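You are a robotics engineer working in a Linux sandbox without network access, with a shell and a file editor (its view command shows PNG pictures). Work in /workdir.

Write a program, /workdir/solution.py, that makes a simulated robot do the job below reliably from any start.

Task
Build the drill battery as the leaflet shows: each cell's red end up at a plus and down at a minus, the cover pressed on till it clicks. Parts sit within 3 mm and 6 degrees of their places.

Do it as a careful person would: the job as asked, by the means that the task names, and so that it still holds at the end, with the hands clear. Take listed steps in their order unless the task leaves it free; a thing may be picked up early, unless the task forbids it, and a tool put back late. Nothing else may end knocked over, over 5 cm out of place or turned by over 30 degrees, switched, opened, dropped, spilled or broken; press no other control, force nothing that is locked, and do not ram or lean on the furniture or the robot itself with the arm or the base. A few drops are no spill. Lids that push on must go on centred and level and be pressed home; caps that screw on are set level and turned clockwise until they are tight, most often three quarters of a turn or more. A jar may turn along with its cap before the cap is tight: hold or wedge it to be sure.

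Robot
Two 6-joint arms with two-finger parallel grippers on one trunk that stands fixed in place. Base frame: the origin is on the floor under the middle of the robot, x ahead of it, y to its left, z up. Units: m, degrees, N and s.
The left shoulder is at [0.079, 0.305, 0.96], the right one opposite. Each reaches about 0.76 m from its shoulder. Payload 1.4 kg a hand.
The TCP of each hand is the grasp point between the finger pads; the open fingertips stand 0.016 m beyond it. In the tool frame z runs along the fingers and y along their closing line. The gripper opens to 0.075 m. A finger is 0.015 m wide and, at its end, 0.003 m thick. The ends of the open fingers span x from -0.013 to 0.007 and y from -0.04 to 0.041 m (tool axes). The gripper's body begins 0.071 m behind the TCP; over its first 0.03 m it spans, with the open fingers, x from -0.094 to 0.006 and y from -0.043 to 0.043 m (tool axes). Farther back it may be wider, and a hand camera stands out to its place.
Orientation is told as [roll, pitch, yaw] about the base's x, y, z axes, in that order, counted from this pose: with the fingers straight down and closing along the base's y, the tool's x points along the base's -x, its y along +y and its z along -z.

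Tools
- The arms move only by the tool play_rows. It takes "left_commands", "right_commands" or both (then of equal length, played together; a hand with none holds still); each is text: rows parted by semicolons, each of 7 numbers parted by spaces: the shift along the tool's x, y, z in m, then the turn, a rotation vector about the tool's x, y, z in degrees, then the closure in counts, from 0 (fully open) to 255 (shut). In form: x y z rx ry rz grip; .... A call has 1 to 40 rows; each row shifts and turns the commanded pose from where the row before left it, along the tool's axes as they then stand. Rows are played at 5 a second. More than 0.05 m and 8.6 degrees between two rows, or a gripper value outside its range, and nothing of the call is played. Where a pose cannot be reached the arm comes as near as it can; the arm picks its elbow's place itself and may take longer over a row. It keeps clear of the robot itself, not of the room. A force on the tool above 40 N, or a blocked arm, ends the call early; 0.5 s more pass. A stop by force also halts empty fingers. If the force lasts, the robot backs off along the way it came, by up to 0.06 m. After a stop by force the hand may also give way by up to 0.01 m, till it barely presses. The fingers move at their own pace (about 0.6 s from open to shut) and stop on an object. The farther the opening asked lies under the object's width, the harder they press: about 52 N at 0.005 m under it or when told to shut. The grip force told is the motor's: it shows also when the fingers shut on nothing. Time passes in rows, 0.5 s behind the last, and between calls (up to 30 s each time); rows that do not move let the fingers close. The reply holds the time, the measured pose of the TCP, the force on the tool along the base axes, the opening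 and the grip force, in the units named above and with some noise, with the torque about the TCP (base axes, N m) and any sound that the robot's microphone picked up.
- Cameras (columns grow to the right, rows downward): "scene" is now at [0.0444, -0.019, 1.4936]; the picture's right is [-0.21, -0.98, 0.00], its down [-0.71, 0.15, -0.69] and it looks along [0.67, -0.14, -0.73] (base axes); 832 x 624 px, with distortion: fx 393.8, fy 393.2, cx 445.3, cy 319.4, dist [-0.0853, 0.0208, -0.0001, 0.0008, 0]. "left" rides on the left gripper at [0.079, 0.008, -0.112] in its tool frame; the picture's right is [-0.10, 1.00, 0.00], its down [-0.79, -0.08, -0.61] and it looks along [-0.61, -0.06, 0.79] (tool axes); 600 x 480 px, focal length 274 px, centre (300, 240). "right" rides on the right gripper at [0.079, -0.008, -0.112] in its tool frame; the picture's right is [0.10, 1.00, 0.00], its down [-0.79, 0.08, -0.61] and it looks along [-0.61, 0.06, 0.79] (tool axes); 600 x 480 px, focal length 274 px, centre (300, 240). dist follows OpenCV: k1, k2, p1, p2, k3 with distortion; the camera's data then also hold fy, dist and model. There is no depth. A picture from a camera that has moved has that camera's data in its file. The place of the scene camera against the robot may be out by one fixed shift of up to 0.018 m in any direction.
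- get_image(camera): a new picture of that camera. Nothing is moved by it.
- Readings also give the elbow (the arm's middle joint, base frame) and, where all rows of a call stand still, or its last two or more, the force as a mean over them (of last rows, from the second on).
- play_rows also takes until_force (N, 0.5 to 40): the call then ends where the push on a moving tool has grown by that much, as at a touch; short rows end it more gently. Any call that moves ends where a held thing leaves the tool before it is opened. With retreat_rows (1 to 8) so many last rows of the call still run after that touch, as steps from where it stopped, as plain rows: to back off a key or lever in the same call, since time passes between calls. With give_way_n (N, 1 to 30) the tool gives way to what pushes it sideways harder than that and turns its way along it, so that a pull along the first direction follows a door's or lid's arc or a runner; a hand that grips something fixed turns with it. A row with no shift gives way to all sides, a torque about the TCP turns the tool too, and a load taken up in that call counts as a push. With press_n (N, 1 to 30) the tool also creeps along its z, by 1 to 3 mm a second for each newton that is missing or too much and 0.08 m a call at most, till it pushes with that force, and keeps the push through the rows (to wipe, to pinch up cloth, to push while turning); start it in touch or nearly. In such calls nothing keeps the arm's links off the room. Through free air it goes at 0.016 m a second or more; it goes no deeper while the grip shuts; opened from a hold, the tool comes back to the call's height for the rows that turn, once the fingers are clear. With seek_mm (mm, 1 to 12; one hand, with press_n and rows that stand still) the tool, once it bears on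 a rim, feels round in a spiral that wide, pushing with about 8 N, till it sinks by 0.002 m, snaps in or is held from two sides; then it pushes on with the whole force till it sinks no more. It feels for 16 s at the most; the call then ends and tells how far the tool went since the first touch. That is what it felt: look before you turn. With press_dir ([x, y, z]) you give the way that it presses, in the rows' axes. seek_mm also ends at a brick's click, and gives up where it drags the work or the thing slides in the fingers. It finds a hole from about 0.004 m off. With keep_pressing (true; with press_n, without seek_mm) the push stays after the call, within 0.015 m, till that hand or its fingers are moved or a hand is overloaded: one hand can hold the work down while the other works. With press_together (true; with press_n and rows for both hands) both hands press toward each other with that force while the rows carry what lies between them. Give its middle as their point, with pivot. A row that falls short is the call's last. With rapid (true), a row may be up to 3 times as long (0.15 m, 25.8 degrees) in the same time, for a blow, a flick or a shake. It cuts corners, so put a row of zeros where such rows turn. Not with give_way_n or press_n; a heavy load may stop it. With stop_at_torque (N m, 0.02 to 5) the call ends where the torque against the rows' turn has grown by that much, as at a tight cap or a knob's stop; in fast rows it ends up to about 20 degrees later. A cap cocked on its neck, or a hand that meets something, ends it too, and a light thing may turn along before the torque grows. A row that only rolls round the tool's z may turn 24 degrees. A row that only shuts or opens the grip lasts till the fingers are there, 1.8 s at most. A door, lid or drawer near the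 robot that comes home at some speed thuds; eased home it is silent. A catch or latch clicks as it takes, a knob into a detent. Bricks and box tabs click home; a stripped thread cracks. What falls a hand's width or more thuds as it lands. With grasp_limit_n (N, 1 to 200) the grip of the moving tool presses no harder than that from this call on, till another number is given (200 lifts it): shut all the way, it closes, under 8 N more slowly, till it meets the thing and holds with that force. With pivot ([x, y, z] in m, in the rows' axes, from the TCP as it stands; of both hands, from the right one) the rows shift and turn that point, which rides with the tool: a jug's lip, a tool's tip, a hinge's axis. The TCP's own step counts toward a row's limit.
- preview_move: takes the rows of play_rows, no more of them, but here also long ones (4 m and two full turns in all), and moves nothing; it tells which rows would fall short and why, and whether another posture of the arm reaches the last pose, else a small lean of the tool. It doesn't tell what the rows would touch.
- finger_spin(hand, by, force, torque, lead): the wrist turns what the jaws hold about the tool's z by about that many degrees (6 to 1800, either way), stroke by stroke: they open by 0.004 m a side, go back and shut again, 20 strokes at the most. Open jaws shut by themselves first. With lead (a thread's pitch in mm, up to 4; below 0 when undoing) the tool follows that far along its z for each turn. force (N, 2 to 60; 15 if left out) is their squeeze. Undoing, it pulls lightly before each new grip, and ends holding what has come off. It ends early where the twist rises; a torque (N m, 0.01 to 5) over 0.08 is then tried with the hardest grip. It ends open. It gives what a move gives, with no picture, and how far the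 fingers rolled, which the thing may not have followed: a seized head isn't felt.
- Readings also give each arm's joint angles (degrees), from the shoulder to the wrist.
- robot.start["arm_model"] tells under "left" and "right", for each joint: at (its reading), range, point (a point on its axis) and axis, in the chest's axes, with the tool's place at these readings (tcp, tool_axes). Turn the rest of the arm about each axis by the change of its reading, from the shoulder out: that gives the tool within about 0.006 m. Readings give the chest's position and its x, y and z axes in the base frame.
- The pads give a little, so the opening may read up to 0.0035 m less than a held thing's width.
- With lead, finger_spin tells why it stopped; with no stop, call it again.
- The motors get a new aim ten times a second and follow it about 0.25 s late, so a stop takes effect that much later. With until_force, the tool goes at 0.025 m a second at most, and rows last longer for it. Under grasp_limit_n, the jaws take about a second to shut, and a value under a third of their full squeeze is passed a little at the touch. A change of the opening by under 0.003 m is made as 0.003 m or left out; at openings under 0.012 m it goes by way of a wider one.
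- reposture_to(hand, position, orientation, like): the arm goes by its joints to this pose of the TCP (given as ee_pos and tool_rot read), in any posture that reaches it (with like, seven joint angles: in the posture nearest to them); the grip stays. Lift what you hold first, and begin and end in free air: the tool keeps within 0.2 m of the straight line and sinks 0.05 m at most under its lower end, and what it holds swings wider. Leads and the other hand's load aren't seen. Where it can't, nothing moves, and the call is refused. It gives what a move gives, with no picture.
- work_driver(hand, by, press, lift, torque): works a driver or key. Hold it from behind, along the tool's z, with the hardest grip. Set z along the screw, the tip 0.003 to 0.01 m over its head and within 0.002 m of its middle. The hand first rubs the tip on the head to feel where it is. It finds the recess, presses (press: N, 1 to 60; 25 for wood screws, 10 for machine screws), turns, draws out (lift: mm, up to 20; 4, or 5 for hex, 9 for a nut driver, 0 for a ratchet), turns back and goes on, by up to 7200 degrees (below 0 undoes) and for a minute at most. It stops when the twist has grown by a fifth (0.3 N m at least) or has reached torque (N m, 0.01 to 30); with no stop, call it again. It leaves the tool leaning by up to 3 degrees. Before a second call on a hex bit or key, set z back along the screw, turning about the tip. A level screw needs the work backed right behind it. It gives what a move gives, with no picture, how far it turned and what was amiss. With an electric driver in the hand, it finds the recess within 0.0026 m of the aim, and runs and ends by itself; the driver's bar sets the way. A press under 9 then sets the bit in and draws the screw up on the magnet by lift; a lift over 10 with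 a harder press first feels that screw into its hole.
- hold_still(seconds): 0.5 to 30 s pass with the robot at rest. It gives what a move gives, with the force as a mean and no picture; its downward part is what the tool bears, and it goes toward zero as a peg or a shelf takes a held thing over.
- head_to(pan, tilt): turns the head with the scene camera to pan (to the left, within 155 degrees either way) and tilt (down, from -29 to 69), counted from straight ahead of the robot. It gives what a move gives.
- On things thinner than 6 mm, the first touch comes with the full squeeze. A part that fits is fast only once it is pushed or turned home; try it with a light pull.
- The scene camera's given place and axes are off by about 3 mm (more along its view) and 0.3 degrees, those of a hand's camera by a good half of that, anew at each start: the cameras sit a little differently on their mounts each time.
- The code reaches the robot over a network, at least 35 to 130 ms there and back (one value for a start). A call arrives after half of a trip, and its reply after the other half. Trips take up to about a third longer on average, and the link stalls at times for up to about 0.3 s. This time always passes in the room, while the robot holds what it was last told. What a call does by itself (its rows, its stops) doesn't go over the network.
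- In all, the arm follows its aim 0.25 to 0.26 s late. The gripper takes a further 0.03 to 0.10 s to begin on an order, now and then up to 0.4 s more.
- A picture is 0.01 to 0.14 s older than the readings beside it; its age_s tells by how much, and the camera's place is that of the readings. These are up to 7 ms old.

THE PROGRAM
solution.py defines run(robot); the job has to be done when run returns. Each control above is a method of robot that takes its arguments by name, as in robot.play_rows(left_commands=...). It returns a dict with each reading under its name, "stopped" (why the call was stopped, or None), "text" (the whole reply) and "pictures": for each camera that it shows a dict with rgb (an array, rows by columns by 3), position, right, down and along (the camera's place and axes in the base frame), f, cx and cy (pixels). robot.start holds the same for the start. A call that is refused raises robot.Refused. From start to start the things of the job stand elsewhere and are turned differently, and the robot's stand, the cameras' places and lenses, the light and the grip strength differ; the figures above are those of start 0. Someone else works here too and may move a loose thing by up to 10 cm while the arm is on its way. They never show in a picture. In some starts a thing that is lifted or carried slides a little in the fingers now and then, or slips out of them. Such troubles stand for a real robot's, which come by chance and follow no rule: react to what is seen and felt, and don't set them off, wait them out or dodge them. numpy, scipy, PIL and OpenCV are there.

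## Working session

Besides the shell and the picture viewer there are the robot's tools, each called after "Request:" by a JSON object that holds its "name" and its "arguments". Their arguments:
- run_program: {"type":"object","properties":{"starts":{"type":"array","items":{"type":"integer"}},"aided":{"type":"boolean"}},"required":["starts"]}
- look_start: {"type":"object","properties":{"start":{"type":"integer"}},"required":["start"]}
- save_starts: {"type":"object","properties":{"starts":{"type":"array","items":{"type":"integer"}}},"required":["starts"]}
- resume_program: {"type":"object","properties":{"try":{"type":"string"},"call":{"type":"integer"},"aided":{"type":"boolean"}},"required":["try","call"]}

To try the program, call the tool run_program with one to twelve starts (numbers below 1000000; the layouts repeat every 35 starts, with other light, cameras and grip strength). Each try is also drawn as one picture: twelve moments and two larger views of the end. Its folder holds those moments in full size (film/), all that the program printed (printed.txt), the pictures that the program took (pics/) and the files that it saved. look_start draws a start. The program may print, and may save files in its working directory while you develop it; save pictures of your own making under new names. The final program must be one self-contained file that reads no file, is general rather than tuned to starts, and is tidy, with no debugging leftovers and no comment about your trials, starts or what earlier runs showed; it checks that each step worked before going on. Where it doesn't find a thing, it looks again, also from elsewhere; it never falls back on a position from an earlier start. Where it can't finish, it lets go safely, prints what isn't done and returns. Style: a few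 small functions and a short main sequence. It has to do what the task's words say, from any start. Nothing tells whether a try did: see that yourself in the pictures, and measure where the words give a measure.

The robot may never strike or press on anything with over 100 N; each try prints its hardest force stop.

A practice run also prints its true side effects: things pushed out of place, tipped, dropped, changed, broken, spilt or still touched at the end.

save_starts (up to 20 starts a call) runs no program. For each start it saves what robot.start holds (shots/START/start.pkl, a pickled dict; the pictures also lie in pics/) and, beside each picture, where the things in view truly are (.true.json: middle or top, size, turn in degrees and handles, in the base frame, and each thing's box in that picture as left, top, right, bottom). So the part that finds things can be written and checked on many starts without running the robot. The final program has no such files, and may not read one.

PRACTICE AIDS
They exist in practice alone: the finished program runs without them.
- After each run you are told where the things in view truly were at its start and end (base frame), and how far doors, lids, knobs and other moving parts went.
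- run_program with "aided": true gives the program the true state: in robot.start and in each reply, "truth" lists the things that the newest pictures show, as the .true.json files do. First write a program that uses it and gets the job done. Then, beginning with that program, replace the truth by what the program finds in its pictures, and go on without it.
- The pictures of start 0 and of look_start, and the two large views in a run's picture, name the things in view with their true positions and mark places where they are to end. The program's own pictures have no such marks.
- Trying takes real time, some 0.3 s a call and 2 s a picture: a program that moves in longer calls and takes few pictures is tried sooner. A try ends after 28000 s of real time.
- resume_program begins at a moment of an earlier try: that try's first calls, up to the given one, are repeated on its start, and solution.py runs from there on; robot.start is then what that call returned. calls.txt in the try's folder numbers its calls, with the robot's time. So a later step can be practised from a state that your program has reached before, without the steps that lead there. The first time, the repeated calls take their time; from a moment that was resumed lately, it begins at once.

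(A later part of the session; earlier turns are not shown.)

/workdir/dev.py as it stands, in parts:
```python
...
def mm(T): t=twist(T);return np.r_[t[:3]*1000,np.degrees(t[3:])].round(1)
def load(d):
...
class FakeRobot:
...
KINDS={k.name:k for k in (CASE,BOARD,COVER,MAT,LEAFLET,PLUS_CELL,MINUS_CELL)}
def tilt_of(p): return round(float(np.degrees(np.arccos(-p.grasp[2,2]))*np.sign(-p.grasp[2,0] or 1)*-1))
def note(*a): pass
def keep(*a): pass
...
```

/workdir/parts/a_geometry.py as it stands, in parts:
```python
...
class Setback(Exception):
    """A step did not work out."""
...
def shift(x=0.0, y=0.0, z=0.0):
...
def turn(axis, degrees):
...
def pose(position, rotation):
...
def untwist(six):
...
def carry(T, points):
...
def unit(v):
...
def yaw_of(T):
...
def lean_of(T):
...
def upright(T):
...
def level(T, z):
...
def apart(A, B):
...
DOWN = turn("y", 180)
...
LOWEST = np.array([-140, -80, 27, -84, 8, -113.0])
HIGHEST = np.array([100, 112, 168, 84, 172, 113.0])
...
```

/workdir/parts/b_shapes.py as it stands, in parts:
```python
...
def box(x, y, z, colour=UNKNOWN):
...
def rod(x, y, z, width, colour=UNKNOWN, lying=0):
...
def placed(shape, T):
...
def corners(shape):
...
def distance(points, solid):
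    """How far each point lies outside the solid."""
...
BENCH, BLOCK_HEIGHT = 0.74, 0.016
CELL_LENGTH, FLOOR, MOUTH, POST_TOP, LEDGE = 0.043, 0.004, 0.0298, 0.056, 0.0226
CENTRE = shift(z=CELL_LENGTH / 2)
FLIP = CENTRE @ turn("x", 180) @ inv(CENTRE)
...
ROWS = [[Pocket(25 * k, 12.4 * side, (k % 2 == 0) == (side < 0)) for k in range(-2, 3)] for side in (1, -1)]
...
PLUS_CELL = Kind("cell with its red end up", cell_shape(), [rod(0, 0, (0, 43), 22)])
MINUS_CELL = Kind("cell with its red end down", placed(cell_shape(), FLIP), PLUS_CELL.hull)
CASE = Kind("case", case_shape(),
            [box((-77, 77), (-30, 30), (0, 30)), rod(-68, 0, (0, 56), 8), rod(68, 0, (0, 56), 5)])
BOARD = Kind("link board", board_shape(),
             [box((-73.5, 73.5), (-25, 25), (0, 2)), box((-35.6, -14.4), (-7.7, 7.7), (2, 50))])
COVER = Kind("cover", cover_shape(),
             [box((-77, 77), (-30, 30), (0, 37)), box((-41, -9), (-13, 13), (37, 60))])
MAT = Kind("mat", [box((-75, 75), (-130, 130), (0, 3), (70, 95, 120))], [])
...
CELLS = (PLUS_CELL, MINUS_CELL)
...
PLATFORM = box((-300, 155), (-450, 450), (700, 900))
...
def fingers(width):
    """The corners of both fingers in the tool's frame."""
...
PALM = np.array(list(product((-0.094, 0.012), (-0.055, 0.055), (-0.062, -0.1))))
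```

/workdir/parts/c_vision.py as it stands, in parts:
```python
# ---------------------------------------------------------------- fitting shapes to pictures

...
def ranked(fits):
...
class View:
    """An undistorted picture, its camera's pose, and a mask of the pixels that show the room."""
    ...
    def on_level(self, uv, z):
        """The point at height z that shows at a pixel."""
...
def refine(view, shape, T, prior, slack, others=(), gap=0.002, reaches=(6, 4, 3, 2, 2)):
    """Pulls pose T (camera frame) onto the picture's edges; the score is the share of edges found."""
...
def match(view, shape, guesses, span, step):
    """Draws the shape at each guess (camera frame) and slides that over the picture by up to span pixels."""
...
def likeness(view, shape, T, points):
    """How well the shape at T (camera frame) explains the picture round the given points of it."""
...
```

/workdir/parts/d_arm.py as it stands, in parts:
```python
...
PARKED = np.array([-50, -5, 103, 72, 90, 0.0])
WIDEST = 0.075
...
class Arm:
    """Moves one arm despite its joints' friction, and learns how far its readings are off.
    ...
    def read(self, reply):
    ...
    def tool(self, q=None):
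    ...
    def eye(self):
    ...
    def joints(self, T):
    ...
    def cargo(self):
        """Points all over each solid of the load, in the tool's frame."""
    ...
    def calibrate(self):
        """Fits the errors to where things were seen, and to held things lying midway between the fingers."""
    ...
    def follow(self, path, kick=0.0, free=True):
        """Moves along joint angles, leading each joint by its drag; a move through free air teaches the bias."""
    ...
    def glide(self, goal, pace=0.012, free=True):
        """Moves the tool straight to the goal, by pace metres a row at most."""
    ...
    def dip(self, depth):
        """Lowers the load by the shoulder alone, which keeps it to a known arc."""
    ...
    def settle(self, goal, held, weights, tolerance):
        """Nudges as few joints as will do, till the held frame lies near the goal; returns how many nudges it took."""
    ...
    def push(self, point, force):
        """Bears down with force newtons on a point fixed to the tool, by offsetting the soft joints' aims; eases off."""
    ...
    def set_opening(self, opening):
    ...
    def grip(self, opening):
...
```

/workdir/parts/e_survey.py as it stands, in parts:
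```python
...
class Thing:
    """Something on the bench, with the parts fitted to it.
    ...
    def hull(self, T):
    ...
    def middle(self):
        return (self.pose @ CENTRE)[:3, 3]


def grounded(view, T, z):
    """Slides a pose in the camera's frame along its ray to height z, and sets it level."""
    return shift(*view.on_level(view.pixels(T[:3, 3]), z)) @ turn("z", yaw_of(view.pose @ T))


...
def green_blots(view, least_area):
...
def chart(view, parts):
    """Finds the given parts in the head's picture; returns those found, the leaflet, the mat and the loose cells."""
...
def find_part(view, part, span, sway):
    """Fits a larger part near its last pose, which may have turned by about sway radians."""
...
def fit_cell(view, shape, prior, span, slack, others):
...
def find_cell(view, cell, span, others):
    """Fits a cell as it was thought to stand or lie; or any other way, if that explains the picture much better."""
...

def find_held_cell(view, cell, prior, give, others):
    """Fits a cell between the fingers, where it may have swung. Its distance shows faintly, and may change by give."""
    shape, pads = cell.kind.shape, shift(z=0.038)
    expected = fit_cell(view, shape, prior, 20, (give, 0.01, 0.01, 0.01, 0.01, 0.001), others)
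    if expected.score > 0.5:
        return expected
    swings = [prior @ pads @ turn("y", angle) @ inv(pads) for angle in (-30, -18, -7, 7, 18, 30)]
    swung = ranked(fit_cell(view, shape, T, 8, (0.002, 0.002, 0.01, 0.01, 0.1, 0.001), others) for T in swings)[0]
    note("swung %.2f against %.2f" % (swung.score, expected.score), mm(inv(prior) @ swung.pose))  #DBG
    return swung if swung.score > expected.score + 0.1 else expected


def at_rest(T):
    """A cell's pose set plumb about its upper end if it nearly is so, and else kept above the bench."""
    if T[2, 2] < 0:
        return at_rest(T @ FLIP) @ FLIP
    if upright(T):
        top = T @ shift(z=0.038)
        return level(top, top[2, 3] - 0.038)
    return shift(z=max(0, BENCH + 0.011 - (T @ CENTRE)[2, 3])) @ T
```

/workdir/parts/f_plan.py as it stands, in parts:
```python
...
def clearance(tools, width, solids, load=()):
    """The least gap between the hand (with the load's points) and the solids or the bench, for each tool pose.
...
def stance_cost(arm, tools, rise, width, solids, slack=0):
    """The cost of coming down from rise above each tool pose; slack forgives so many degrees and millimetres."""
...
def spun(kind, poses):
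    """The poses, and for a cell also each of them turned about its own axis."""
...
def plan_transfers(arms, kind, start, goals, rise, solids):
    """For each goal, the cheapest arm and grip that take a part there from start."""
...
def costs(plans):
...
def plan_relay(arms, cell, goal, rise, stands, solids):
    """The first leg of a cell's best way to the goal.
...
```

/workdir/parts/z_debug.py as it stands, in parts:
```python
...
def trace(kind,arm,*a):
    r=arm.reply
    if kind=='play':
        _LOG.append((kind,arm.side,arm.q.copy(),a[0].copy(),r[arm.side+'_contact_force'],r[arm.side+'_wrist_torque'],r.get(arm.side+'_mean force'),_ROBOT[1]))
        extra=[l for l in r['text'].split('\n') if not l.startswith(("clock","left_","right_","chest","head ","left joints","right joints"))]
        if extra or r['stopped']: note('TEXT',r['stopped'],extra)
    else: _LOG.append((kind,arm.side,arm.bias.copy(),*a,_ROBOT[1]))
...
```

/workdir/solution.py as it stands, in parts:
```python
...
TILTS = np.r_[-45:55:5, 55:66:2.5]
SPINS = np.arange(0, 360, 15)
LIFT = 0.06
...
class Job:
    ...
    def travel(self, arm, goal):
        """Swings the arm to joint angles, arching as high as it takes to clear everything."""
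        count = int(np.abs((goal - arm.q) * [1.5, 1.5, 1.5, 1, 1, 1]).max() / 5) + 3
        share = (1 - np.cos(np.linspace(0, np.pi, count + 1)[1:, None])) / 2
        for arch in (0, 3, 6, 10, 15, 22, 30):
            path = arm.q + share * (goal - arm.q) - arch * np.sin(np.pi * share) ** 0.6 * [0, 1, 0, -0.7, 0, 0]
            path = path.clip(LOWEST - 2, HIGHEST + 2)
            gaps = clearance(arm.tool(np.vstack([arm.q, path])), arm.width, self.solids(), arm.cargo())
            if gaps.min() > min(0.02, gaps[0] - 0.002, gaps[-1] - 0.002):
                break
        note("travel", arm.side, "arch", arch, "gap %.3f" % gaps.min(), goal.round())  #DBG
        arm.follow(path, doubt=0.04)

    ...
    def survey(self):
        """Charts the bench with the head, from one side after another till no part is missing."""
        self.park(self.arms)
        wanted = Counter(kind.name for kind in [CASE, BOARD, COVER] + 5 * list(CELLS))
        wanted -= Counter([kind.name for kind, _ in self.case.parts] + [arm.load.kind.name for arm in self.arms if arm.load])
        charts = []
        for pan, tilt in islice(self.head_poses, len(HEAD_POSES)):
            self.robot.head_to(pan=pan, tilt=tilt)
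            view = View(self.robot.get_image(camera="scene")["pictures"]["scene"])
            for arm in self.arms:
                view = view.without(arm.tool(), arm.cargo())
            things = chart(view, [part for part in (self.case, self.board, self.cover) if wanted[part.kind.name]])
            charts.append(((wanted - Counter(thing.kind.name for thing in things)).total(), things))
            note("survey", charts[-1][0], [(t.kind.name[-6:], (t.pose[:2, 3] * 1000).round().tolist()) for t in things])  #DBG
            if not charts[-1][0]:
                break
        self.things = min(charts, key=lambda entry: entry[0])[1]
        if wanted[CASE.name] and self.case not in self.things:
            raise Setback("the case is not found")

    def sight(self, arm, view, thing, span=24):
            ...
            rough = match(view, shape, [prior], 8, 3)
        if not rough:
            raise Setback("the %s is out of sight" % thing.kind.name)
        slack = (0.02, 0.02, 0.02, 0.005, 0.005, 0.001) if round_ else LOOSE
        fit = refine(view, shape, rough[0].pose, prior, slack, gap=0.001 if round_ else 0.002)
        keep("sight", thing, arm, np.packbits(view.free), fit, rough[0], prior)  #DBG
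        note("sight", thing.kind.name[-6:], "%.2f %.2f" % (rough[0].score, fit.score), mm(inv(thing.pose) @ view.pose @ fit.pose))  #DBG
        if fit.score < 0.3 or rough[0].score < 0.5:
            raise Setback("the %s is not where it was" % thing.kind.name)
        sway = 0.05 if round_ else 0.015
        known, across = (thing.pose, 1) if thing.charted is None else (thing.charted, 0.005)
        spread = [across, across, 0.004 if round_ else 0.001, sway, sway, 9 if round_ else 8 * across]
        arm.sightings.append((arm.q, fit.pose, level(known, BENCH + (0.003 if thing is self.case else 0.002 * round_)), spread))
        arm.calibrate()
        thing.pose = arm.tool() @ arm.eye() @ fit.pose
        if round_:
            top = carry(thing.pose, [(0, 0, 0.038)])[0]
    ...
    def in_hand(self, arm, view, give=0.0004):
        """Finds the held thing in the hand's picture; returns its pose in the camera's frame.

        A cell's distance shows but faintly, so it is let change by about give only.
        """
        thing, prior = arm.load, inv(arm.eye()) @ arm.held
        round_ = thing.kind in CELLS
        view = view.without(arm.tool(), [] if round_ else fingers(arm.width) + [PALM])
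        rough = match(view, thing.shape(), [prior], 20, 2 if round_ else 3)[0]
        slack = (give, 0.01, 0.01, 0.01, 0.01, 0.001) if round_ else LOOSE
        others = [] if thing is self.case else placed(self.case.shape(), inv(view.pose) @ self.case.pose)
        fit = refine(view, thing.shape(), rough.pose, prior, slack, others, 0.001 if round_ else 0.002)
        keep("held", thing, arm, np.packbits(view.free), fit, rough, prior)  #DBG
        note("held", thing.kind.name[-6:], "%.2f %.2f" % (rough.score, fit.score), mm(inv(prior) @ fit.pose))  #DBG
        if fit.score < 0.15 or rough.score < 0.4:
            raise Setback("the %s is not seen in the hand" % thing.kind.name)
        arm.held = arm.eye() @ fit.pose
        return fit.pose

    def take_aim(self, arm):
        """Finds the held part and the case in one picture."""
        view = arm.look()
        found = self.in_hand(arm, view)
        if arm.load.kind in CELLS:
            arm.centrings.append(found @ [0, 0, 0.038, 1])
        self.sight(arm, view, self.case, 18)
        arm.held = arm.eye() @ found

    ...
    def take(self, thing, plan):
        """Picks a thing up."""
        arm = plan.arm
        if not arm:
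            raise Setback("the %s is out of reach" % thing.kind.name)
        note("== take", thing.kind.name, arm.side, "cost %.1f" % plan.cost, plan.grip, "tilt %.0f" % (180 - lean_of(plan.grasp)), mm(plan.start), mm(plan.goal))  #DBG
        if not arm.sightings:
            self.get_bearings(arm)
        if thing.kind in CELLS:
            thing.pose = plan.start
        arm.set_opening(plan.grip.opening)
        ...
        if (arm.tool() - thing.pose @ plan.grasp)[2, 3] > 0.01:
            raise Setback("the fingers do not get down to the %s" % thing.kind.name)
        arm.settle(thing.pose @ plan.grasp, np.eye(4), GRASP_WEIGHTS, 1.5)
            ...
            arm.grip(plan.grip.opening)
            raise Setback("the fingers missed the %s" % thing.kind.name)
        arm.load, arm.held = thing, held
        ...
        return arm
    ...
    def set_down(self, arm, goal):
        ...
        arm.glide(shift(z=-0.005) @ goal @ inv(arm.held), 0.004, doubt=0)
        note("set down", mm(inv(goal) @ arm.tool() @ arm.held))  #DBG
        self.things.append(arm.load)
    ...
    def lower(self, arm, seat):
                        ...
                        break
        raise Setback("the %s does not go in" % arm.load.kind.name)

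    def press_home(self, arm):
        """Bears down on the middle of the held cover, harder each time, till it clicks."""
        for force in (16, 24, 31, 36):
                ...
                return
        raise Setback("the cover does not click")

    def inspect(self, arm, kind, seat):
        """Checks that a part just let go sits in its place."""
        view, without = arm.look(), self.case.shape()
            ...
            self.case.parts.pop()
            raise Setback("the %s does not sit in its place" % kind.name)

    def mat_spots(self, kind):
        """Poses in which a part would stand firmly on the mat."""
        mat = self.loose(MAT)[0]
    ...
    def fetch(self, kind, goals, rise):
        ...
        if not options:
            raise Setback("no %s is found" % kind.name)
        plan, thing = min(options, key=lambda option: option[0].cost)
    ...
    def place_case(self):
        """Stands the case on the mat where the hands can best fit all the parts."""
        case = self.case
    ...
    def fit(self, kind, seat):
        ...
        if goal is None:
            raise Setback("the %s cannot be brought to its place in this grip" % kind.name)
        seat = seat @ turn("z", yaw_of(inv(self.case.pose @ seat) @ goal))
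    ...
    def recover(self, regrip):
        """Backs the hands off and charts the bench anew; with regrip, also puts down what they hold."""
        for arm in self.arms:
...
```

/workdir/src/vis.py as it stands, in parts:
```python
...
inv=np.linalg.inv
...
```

```bash
cd /workdir && python - <<'E'
p='/workdir/parts/e_survey.py';s=open(p).read()
a=s.index('def find_held_cell');b=s.index('def at_rest')
s=s[:a]+'''def find_held_cell(view, cell, prior, give, others):
    """Fits a cell between the fingers, where it may have swung. Its distance shows faintly, and may change by give."""
    shape, pads = cell.kind.shape, shift(z=0.038)
    expected = fit_cell(view, shape, prior, 20, (give, 0.01, 0.01, 0.01, 0.01, 0.001), others)
    swings = prior @ pads @ turn("y", np.array([-20, -6, 6, 20])) @ inv(pads)
    swung = ranked(fit_cell(view, shape, T, 8, (0.002, 0.002, 0.01, 0.01, 0.1, 0.001), others) for T in swings)[0]
    if swung.score > max(expected.score + 0.06, 0.35): note("swung %.2f against %.2f" % (swung.score, expected.score))  #DBG
    return swung if swung.score > max(expected.score + 0.06, 0.35) else expected


'''+s[b:]
open(p,'w').write(s)
E
cat > parts/g_job.py <<'E'
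# ---------------------------------------------------------------- the job

# How a part goes in: from where the case is looked at (away from the camera, above the seat), the edges to be passed
# (height above the seat, play), and how much each of the six ways to miss counts.
Fitting = namedtuple("Fitting", "lookouts edges weights")
CELL_FITTING = Fitting([(0, 0.07)], [(0.043, 2.0), (0.0258, 0.8)], (1000, 1000, 250, 25, 25, 2))
FITTINGS = {
    BOARD.name: Fitting([(0.02, 0.05)], [(0.009, 0.8)], (1000, 1000, 250, 20, 40, 68)),
    COVER.name: Fitting([(0.035, 0.095), (0, 0.085)], [(0.0394, 0.9), (0.0264, 1.5), (0.008, 0.8)],
                        (800, 800, 250, 30, 40, 55)),
}
HOVER, SINK = 0.005, 0.01
DITHER = np.array([(-1, 0), (-2, 0), (0, 0), (-1.5, 1), (-1.5, -1), (-3, 0), (1, 0), (-0.5, 1.5), (-0.5, -1.5)]) / 1000
GRASP_WEIGHTS = np.diag([500, 700, 500, 25, 25, 25])
HEAD_POSES = [(0, 56), (-15, 52), (15, 52), (0, 64)]
OVER_CASE = box((-85, 85), (-38, 38), (0, 100))

BOARD_SEAT, COVER_SEAT = shift(z=FLOOR + CELL_LENGTH), shift(z=LEDGE)
STEPS = [(PLUS_CELL if plus else MINUS_CELL, shift(x / 1000, y / 1000, FLOOR)) for x, y, plus in ROWS[0] + ROWS[1]]
STEPS += [(BOARD, BOARD_SEAT), (COVER, COVER_SEAT)]


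def way_in(kind, seat):
    """The lowest pose to which the hand takes a part, and how far it comes down to it."""
    lookouts, edges, _ = FITTINGS.get(kind.name, CELL_FITTING)
    lowest = edges[-1][0] - SINK
    return seat @ shift(z=lowest), lookouts[-1][1] - lowest


class Job:
    def __init__(self, robot):
        self.robot = robot
        self.arms = [Arm(robot, side) for side in ("left", "right")]
        self.case, self.board, self.cover = Thing(CASE), Thing(BOARD), Thing(COVER)
        self.things, self.head_poses = [], cycle(HEAD_POSES)

    def solids(self, *left_out):
        return [PLATFORM] + [solid for thing in self.things if thing not in left_out for solid in thing.hull(thing.pose)]

    def loose(self, *kinds):
        return [thing for thing in self.things if thing.kind in kinds]

    def busy(self):
        return [arm for arm in self.arms if arm.load]

    def missing(self, things):
        """How many parts are neither among the things, nor in a hand, nor fitted."""
        kinds = [thing.kind for thing in things + [arm.load for arm in self.busy()]]
        kinds += [kind for kind, _ in self.case.parts]
        return max(10 - sum(kind in CELLS for kind in kinds), 0) + sum(kind not in kinds for kind in (CASE, BOARD, COVER))

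    # ------------------------------------------------------------ moving

    def travel(self, arm, goal):
        """Swings the arm to joint angles, arching as high as it takes to clear everything."""
        count = int(np.abs((goal - arm.q) * [1.5, 1.5, 1.5, 1, 1, 1]).max() / 5) + 3
        share = (1 - np.cos(np.linspace(0, np.pi, count + 1)[1:, None])) / 2
        for arch in (0, 3, 6, 10, 15, 22, 30):
            path = arm.q + share * (goal - arm.q) - arch * np.sin(np.pi * share) ** 0.6 * [0, 1, 0, -0.7, 0, 0]
            path = path.clip(LOWEST - 2, HIGHEST + 2)
            gaps = clearance(arm.tool(np.vstack([arm.q, path])), arm.width, self.solids(), arm.cargo())
            if gaps.min() > min(0.02, gaps[0] - 0.002, gaps[-1] - 0.002):
                break
        note("travel", arm.side, "arch", arch, "gap %.3f" % gaps.min(), goal.round())  #DBG
        arm.follow(path)

    def park(self, arms):
        for arm in arms:
            if np.abs(arm.q - PARKED).max() > 8:
                self.travel(arm, PARKED)

    def go(self, arm, goal):
        self.park([other for other in self.arms if other is not arm])
        self.travel(arm, arm.joints(goal))

    # ------------------------------------------------------------ looking

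    def survey(self):
        """Charts the bench with the head, from one side after another till no part is missing."""
        self.park(self.arms)
        taken = [kind for kind, _ in self.case.parts] + [arm.load.kind for arm in self.busy()]
        parts, charts = [part for part in (self.case, self.board, self.cover) if part.kind not in taken], []
        for pan, tilt in islice(self.head_poses, len(HEAD_POSES)):
            self.robot.head_to(pan=pan, tilt=tilt)
            view = View(self.robot.get_image(camera="scene")["pictures"]["scene"])
            for arm in self.arms:
                view = view.without(arm.tool(), arm.cargo())
            charts.append(chart(view, parts))
            note("survey", self.missing(charts[-1]), [(t.kind.name[-6:], (t.pose[:2, 3] * 1000).round().tolist()) for t in charts[-1]])  #DBG
            if not self.missing(charts[-1]):
                break
        self.things = min(charts, key=self.missing)
        if self.case.pose is None:
            raise Setback("the case is not found")
        if self.case in parts and self.case not in self.things:
            self.things.append(self.case)

    def sight(self, arm, view, thing, span=24, sway=0.1):
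        """Finds a thing that is not held in the hand's picture, renews its pose, and learns from it."""
        round_, prior = thing.kind in CELLS, inv(view.pose) @ thing.pose
        view = view.without(view.pose @ inv(arm.eye()), fingers(arm.width) + [PALM] + arm.cargo())
        if round_:
            fit = find_cell(view, thing, span, placed(self.case.shape(), inv(view.pose) @ self.case.pose))
        else:
            fit = find_part(view, thing, span, sway)
        keep("sight", thing, arm, np.packbits(view.free), fit, fit, prior)  #DBG
        note("sight", thing.kind.name[-6:], "%.2f" % fit.score, mm(inv(prior) @ fit.pose))  #DBG
        if fit.score < 0.3:
            raise Setback("the %s is not where it was" % thing.kind.name)
        if upright(thing.pose) and thing.pose[2, 3] < BENCH + 0.015 and (upright(inv(prior) @ fit.pose) or not round_):
            known, across = (thing.pose, 1) if thing.charted is None else (thing.charted, 0.005)
            spread = [across, across] + ([0.004, 0.05, 0.05, 9] if round_ else [0.001, 0.015, 0.015, 8 * across])
            height = BENCH + (0.003 if thing is self.case else 0.002 * round_)
            arm.sightings.append((arm.q, fit.pose, level(known, height), spread))
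            arm.calibrate()
        thing.pose = arm.tool() @ arm.eye() @ fit.pose
        if round_:
            thing.pose = at_rest(thing.pose)

    def in_hand(self, arm, view, give=0.0004):
        """Finds the held thing in the hand's picture; returns its pose in the camera's frame."""
        thing, prior = arm.load, inv(arm.eye()) @ arm.held
        others = [] if thing is self.case else placed(self.case.shape(), inv(view.pose) @ self.case.pose)
        if thing.kind in CELLS:
            fit = find_held_cell(view, thing, prior, give, others)
        else:
            view = view.without(arm.tool(), fingers(arm.width) + [PALM])
            rough = match(view, thing.shape(), [prior], 20, 3)[0]
            fit = refine(view, thing.shape(), rough.pose, prior, (0.02, 0.02, 0.02, 0.1, 0.1, 0.1), others)
        keep("held", thing, arm, np.packbits(view.free), fit, fit, prior)  #DBG
        note("held", thing.kind.name[-6:], "%.2f" % fit.score, mm(inv(prior) @ fit.pose))  #DBG
        if fit.score < 0.15:
            raise Setback("the %s is not seen in the hand" % thing.kind.name)
        arm.held = arm.eye() @ fit.pose
        return fit.pose

    def take_aim(self, arm, sway=0.002):
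        """Finds the held part and the case in one picture."""
        view = arm.look()
        found = self.in_hand(arm, view)
        if arm.load.kind in CELLS:
            arm.centrings.append(found @ [0, 0, 0.038, 1])
        self.sight(arm, view, self.case, 18, sway)
        arm.held = arm.eye() @ found

    def look_over(self, thing, arms):
        """Takes a picture of a thing from above, with the arm that gets there best; returns both, if there is one."""
        tools = shift(*thing.pose[:2, 3], BENCH + 0.125) @ turn("z", SPINS)[:, None] @ turn("y", -TILTS) @ DOWN
        cost = np.array([stance_cost(arm, tools, 0.02, WIDEST, self.solids()) + (TILTS / 35) ** 2 for arm in arms])
        if not np.isfinite(cost).any():
            return []
        n, spin, tilt = np.unravel_index(cost.argmin(), cost.shape)
        arms[n].set_opening(arms[n].width if arms[n].load else WIDEST)
        self.go(arms[n], tools[spin, tilt])
        return [(arms[n], arms[n].look())]

    def get_bearings(self):
        """Looks at the case and at one more part with each hand, to learn how far the arms' readings are off."""
        for arm in self.arms:
            parts = sorted(self.loose(BOARD, COVER), key=lambda part: apart(part.pose, arm.tool(PARKED)))
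            for thing in parts[:1] + [self.case]:
                for _, view in self.look_over(thing, [arm]):
                    self.sight(arm, view, thing, span=60)
            note("errors", arm.side, arm.errors * np.repeat([1, 1000], 6))  #DBG

    def search(self, kind, seat):
        """Looks with a hand for what the head has missed: at the next seat, and on and round the larger parts."""
        for part in [self.case] + self.loose(COVER, BOARD):
            if self.busy() or not self.missing(self.things):
                return
            for arm, view in self.look_over(part, self.arms):
                with suppress(Setback):
                    self.sight(arm, view, part, span=40)
                view.pose = arm.tool() @ arm.eye()
                bare = view.without(self.case.pose, [carry(T, corners(k.hull)) for k, T in self.case.parts])
                guesses = [Thing(kind, self.case.pose @ seat)] * (part is self.case and not self.accounted(kind))
                guesses += [Thing(PLUS_CELL, shift(*view.on_level(uv, BENCH + 0.035)) @ inv(CENTRE))
                            for uv in green_blots(bare, 60)]
                for guess in guesses:
                    with suppress(Setback):
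                        self.admit(arm, view, guess, part, kind, seat)

    def accounted(self, kind):
        return kind not in CELLS and bool(self.loose(kind))

    def admit(self, arm, view, guess, near, kind, seat):
        """Enters a guessed thing as fitted or as loose, if it is there and not yet known."""
        def known():
            cells = [cell.middle() for cell in self.loose(*CELLS)]
            cells += [(self.case.pose @ T @ CENTRE)[:3, 3] for k, T in self.case.parts]
            return guess.kind in CELLS and any(norm(middle - guess.middle()) < 0.018 for middle in cells)

        if apart(guess.pose, near.pose) > 0.14 or not self.missing(self.things):
            return
        self.sight(arm, view, guess)
        view.pose = arm.tool() @ arm.eye()
        note("admit", guess.kind.name, mm(inv(self.case.pose @ seat) @ guess.pose), known())  #DBG
        if known():
            return
        if guess.kind in CELLS:
            guess.turn_to(kind)
        if guess.kind is kind and kind is not COVER and upright(guess.pose) and norm((guess.pose - self.case.pose @ seat)[:3, 3]) < 0.005:
            self.case.parts.append((kind, seat))
        else:
            self.things.append(guess)

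    # ------------------------------------------------------------ handling

    def approach(self, thing, plan):
        """Brings the open hand down towards a thing, looking twice; tells whether it lies as the plan assumed."""
        arm = plan.arm
        note("== take", thing.kind.name, arm.side, "cost %.1f" % plan.cost, plan.grip.width, "tilt %.0f" % (180 - lean_of(plan.grasp)), mm(plan.start), mm(plan.goal))  #DBG
        if thing.kind in CELLS:
            thing.pose = plan.start
        arm.set_opening(plan.grip.opening)
        self.go(arm, shift(z=LIFT) @ thing.pose @ plan.grasp)
        self.sight(arm, arm.look(), thing, span=40)
        if lean_of(inv(plan.start) @ thing.pose) < 12:
            arm.glide(shift(z=0.028) @ thing.pose @ plan.grasp)
            self.sight(arm, arm.look(), thing)
        return lean_of(inv(plan.start) @ thing.pose) < 12

    def take(self, thing, plan):
        """Grips a thing that the hand has approached, and lifts it."""
        arm, goal = plan.arm, thing.pose @ plan.grasp
        arm.glide(goal, 0.008)
        note("reach", mm(inv(goal) @ arm.tool()))  #DBG
        if (arm.tool() - goal)[2, 3] < 0.006:
            arm.settle(goal, np.eye(4), GRASP_WEIGHTS, 1.5)
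        elif upright(thing.pose):
            raise Setback("the fingers do not get down to the %s" % thing.kind.name)
        held = inv(arm.tool()) @ thing.pose
        note("grasp", mm(inv(plan.grasp) @ inv(held)))  #DBG
        arm.grip(0)
        note("width", arm.width)  #DBG
        thing.charted = None
        if abs(arm.width - plan.grip.width) > 0.004:
            arm.grip(plan.grip.opening)
            raise Setback("the fingers missed the %s" % thing.kind.name)
        arm.load, arm.held = thing, held
        self.things.remove(thing)
        arm.rise(LIFT)
        self.in_hand(arm, arm.look(), give=0.01)

    def best_goal(self, arm, goals, rise):
        """The goal, however a cell is spun, that the arm reaches best with its load; or None."""
        goals = spun(arm.load.kind, goals)
        cost = stance_cost(arm, goals @ inv(arm.held), rise, arm.width + 0.01, self.solids(), slack=2)
        return goals[cost.argmin()] if np.isfinite(cost).any() else None

    def release(self, arm):
        arm.load.pose, arm.load = arm.tool() @ arm.held, None
        arm.grip(arm.width + 0.011)
        arm.rise(0.04)

    def set_down(self, arm, goal):
        self.go(arm, shift(z=LIFT) @ goal @ inv(arm.held))
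        self.in_hand(arm, arm.look())
        arm.glide(shift(z=0.012) @ goal @ inv(arm.held))
        arm.settle(shift(z=0.012) @ goal, arm.held, 0.7 * GRASP_WEIGHTS, 1.5)
        arm.glide(shift(z=-0.004) @ goal @ inv(arm.held), 0.004, free=False)
        note("set down", mm(inv(goal) @ arm.tool() @ arm.held))  #DBG
        self.things.append(arm.load)
        self.release(arm)

    def line_up(self, arm, crossing, weights, play):
        """Brings the held part to where a dip will carry it through the crossing, a pose in the case's frame."""
        arc, up = arm.arc()[0], np.eye(6)[2]
        hover = crossing @ untwist(HOVER * arc)
        weights = np.diag(weights) @ (np.eye(6) - np.outer(arc - up, up))
        if abs((self.case.pose @ hover - arm.tool() @ arm.held)[2, 3]) > 0.004:
            arm.glide(self.case.pose @ hover @ inv(arm.held), 0.008, free=False)
        for look in range(3):
            self.take_aim(arm)
            note("aim", mm(inv(self.case.pose @ hover) @ arm.tool() @ arm.held))  #DBG
            if not arm.settle(self.case.pose @ hover, arm.held, weights, play * (1 + 0.3 * look)):
                break

    def lower(self, arm, seat):
        """Lowers the held part past one edge after another; where it catches, lifts it and aims a little differently."""
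        def place(away, aside, above):
            return seat @ shift(*away * ahead + aside * np.cross([0, 0, 1], ahead) + [0, 0, above])

        def height():
            return (inv(self.case.pose @ seat) @ arm.tool() @ arm.held)[2, 3]

        lookouts, edges, weights = FITTINGS.get(arm.load.kind.name, CELL_FITTING)
        ahead = unit((inv(arm.held) @ arm.eye())[:3, 3] * [-1, -1, 0])
        for (away, above), sway in zip(lookouts, (0.1, 0.002)):
            self.go(arm, self.case.pose @ place(away, 0, above) @ inv(arm.held))
            self.take_aim(arm, sway)
        for edge, play in edges:
            for away, aside in DITHER * (1 if arm.load.kind in CELLS else 0.6) + (arm.load.kind not in CELLS) * np.array([0.0004, 0]):
                self.line_up(arm, place(away, aside, edge), weights, play)
                keep("hover", edge, arm, seat, self.case.pose, away, aside)  #DBG
                arm.dip(height() - edge + 0.002)
                note("dip", mm(inv(self.case.pose @ seat) @ arm.tool() @ arm.held))  #DBG
                arm.rise(edge - SINK - height(), 0.004)
                note("edge", edge, "OK" if height() < edge - 0.004 else "BLOCKED", mm(inv(self.case.pose @ seat) @ arm.tool() @ arm.held), arm.reply[arm.side + "_contact_force"])  #DBG
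                keep("sunk", edge, arm, height())  #DBG
                if height() < edge - 0.004:
                    break
            else:
                raise Setback("the %s does not go in" % arm.load.kind.name)

    def press_home(self, arm):
        """Bears down on the middle of the held cover, harder each time, till it clicks."""
        for force in (16, 24, 31, 36):
            with suppress(Setback):
                arm.push(carry(arm.held, [(0, 0, 0.02)])[0], force)
            note("push", force, mm(inv(self.case.pose @ COVER_SEAT) @ arm.tool() @ arm.held), arm.reply[arm.side + "_contact_force"], arm.reply[arm.side + "_wrist_torque"])  #DBG
            if "snap" in arm.heard or "click" in arm.heard:
                return
        raise Setback("the cover does not click")

    def inspect(self, arm, kind, seat):
        """Checks that a part just let go sits in its place."""
        view, without = arm.look(), self.case.shape()
        self.case.parts.append((kind, seat))
        with suppress(Setback):
            self.sight(arm, view, self.case, 18)
        view, case = view.without(arm.tool(), fingers(arm.width) + [PALM]), inv(arm.tool() @ arm.eye()) @ self.case.pose
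        points = carry(seat, corners([rod(0, 0, (30, 43), 22)] if kind in CELLS else kind.hull))
        shapes = [self.case.shape(), without, without + placed(kind.shape, seat @ shift(z=0.012))]
        scores = [likeness(view, shape, case, points) for shape in shapes]
        note("inspect", kind.name[-6:], np.round(scores, 2))  #DBG
        if np.argmax(scores):
            self.case.parts.pop()
            raise Setback("the %s does not sit in its place" % kind.name)

    def mat_spots(self, kind):
        """Poses in which a part would stand firmly on the mat."""
        mat = self.loose(MAT)[0]
        if kind in CELLS:
            spots = mat.pose @ shift(*np.array(list(product(np.arange(-2, 3) * 0.028, np.arange(-4, 5) * 0.027))).T, 0.003)
            room = np.min([distance(spots[:, :3, 3], solid) for solid in self.solids()], 0)
            return spots[room > 0.035]
        places = shift(*np.array(list(product((-0.04, -0.018, 0.005), np.arange(-2, 3) * 0.03))).T, 0.003)
        spots = (mat.pose @ places[:, None] @ turn("z", SPINS)).reshape(-1, 4, 4)
        return spots[self.on_mat(spots)]

    def on_mat(self, poses):
        feet = carry(inv(self.loose(MAT)[0].pose) @ poses, list(product((-0.055, 0.055), (-0.015, 0.015), [0])))
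        return (np.abs(feet[..., :2]) < (0.075, 0.13)).all((-1, -2))

    def put_aside(self, arm):
        """Stands a held cell on the mat, and puts any other part where it was taken from."""
        goal = self.best_goal(arm, self.mat_spots(arm.load.kind), LIFT) if arm.load.kind in CELLS else None
        self.set_down(arm, arm.load.pose if goal is None else goal)

    def choose(self, kind, goal, rise):
        """The part to fetch next, and the first leg of its way.

        A cell that has fallen on the case comes first, then one that stands the right way up, then one that lies.
        """
        def rank(thing):
            outside = distance(carry(inv(self.case.pose), [thing.middle()])[0], OVER_CASE) > 0
            return outside, round(lean_of(thing.pose) / 90)

        def plan(thing):
            return plan_transfers(self.arms, kind, thing.pose, [goal], rise, self.solids(thing))[0]

        for cell in self.loose(*CELLS) * (kind in CELLS):
            cell.turn_to(kind)
        if not self.loose(kind):
            raise Setback("no %s is found" % kind.name)
        first = min(map(rank, self.loose(kind)))
        thing = min([thing for thing in self.loose(kind) if rank(thing) == first], key=lambda thing: plan(thing).cost)
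        if kind in CELLS:
            return thing, plan_relay(self.arms, thing, goal, rise, self.mat_spots(kind), self.solids(thing))
        return thing, plan(thing)

    def fetch(self, kind, seat):
        """Picks up a part of the kind in a grip that takes it to the seat, by way of the mat if need be."""
        for _ in range(8):
            goal, rise = way_in(kind, self.case.pose @ seat)
            thing, plan = self.choose(kind, goal, rise)
            if not plan.arm:
                for arm, view in self.look_over(thing, self.arms):
                    self.sight(arm, view, thing, span=60)
            elif self.approach(thing, plan):
                self.take(thing, plan)
                if apart(plan.goal, goal) < 0.001:
                    return plan.arm
                self.set_down(plan.arm, plan.goal)
        raise Setback("the %s cannot be fetched" % kind.name)

    # ------------------------------------------------------------ the steps

    def place_case(self):
        """Stands the case on the mat where the hands can best fit all the parts."""
        case = self.case
        for arm in self.busy():
            self.put_aside(arm)
        spots = np.vstack([[case.pose], self.mat_spots(CASE)])
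        moves = plan_transfers(self.arms, CASE, case.pose, spots, LIFT, self.solids(case))
        cost = np.r_[1.5 * (not self.on_mat(case.pose)), 1 + 0.5 * costs(moves[1:])]
        for part in self.loose(BOARD, COVER):
            goals, rise = way_in(part.kind, spots @ (BOARD_SEAT if part is self.board else COVER_SEAT))
            solids = self.solids(part, case, *self.loose(*CELLS))
            cost += costs(plan_transfers(self.arms, part.kind, part.pose, goals, rise, solids)).clip(0, 20)
        places, index = np.unique(spots[:, :3, 3] + [0, 0, 0.02], axis=0, return_inverse=True)
        for cell in self.loose(*CELLS):
            cost += 0.3 * costs(plan_transfers(self.arms, cell.kind, cell.pose, shift(*places.T), 0.05, [])).clip(0, 5)[index]
        if cost.argmin():
            plan = moves[cost.argmin()]
            if not self.approach(case, plan):
                raise Setback("the case does not stand level")
            self.take(case, plan)
            self.set_down(plan.arm, plan.goal)
            self.survey()

    def fit(self, step):
        """Fetches the part for one of the steps and seats it in the case."""
        kind, seat = STEPS[step]
        self.search(kind, seat)
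        if len(self.case.parts) > step:
            return
        arm = self.busy()[0] if self.busy() else self.fetch(kind, seat)
        goal = self.best_goal(arm, *way_in(kind, self.case.pose @ seat))
        if goal is None:
            raise Setback("the %s cannot be brought to its place in this grip" % kind.name)
        seat = seat @ turn("z", yaw_of(inv(self.case.pose @ seat) @ goal))
        arm.heard, self.case.charted = "", None
        self.lower(arm, seat)
        if kind is COVER:
            self.press_home(arm)
        self.release(arm)
        self.inspect(arm, kind, seat)

    def recover(self, regrip):
        """Backs the hands off and charts the bench anew; with regrip, also puts down what they hold."""
        for arm in self.arms:
            if np.abs(arm.q - PARKED).max() > 8:
                arm.shunned.append(arm.q)
                arm.rise(max(0, BENCH + 0.13 - arm.tool()[2, 3]))
            if arm.width < 0.002:
                arm.load = None
        self.survey()
        for arm in self.busy() * regrip:
            self.put_aside(arm)

    def attempt(self, step, *arguments):
        """Carries out a step, and after a setback recovers and tries it again."""
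        for count in range(10):
            try:
                if count:
                    self.recover(regrip=count % 2 == 0)
                return step(*arguments)
            except (Setback, self.robot.Refused) as setback:
                note("SETBACK", setback)  #DBG
                trouble = setback
        raise Setback(trouble)

    def give_up(self, trouble):
        """Puts down what the hands hold, takes them away and tells what is left to do."""
        with suppress(Setback, self.robot.Refused):
            self.recover(regrip=True)
            self.park(self.arms)
        left = Counter(kind.name for kind, _ in STEPS[len(self.case.parts):])
        print("Stopped because %s. Still to be fitted: %s." % (trouble, dict(left) or "nothing"))


def run(robot):
    job = Job(robot)
    try:
        job.attempt(job.survey)
        job.attempt(job.get_bearings)
        job.attempt(job.place_case)
        for step in range(len(STEPS)):
            job.attempt(job.fit, step)
        job.attempt(job.park, job.arms)
    except Setback as trouble:
        job.give_up(trouble)
E
python - <<'E'
p='/workdir/parts/e_survey.py';s=open(p).read()
s=s.replace('''        return (self.pose @ CENTRE)[:3, 3]
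''','''        return (self.pose @ CENTRE)[:3, 3]

    def turn_to(self, kind):
        """A cell of one kind is one of the other kind that stands on its head."""
        if kind is not self.kind:
            self.kind, self.pose = kind, self.pose @ FLIP
''')
open(p,'w').write(s)
E
cat > t18.py <<'E'
from dev import *
W=pickle.load(open('v/worlds.pkl','rb'))
f=lambda p:'%s%.1f/%d/%d'%(p.arm.side[0],p.cost,-tilt_of(p),p.arm.joints(p.goal@p.grasp)[2]) if p.arm else '--'
class J(Job):
    def approach(s,*a): return True
    def take(s,thing,plan):
        print(f(plan),'w%.0f'%(plan.grip.width*1000) if plan.grip.width>.04 else '',end=' ');s.things.remove(thing);s.t=thing;plan.arm.held=inv(plan.grasp);plan.arm.width=plan.grip.width;plan.arm.load=thing
    def set_down(s,arm,goal):
        s.t.pose=goal;s.things.append(s.t);arm.load=None;print('->',mm(goal)[[0,1]].round(),'' if upright(goal) else 'lying',end=' ')
    def survey(s): pass
    def look_over(s,*a): raise Setback('unreachable')
    def search(s,*a): pass
    def lower(s,*a): pass
    press_home=lower
    def release(s,arm): arm.load=None
    def inspect(s,arm,kind,seat): s.case.parts.append((kind,seat))
def world(s):
    job=J(FakeRobot());job.things=[Thing(KINDS[n],p) for n,p in W[s]]
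    job.case,job.board,job.cover=[job.loose(k)[0] for k in (CASE,BOARD,COVER)];return job
if __name__=='__main__':
  for s in W:
    if len(sys.argv)>1 and str(s) not in sys.argv: continue
    job=world(s);t0=time.time()
    print(s,end=': ');job.place_case();print('(%.0fs) |'%(time.time()-t0),end=' ')
    for k in range(12): job.fit(k)
    print('%.0fs'%(time.time()-t0))
E
python t18.py 0 3 17 2>&1 | tail -20
```

```text
0: (2s) | r0.8/20/77  r0.6/20/74  r0.7/25/74  r1.0/30/74  r1.0/30/78  l3.3/50/62  r2.0/35/97  l2.0/40/63  l1.8/35/59  l2.4/45/83  l2.0/50/59  r0.5/20/76  3s
3: r1.5/35/92  -> [ 547. -122.]  (2s) | r0.4/15/74  r0.4/15/67  r0.4/20/66  r0.5/25/65  r0.9/30/67  l2.6/50/57  r2.5/45/109  l1.1/40/86  -> [509. -35.]  r1.7/30/81  l0.5/20/61  -> [509.  19.]  r1.7/30/71  l2.7/55/104  -> [509. -35.]  r1.9/30/59  r0.9/20/61  r2.2/-5/66  9s
17: l1.8/35/54  -> [535. 101.]  (2s) | l0.3/15/76  l0.4/15/64  l0.5/20/63  l0.6/25/62  l1.7/45/79  r1.9/40/55  r2.5/45/54  l1.9/35/91  r2.4/45/56  r7.2/63/117  -> [498.  13.]  l1.7/30/63  l1.4/-5/66  l1.3/35/73  5s
```

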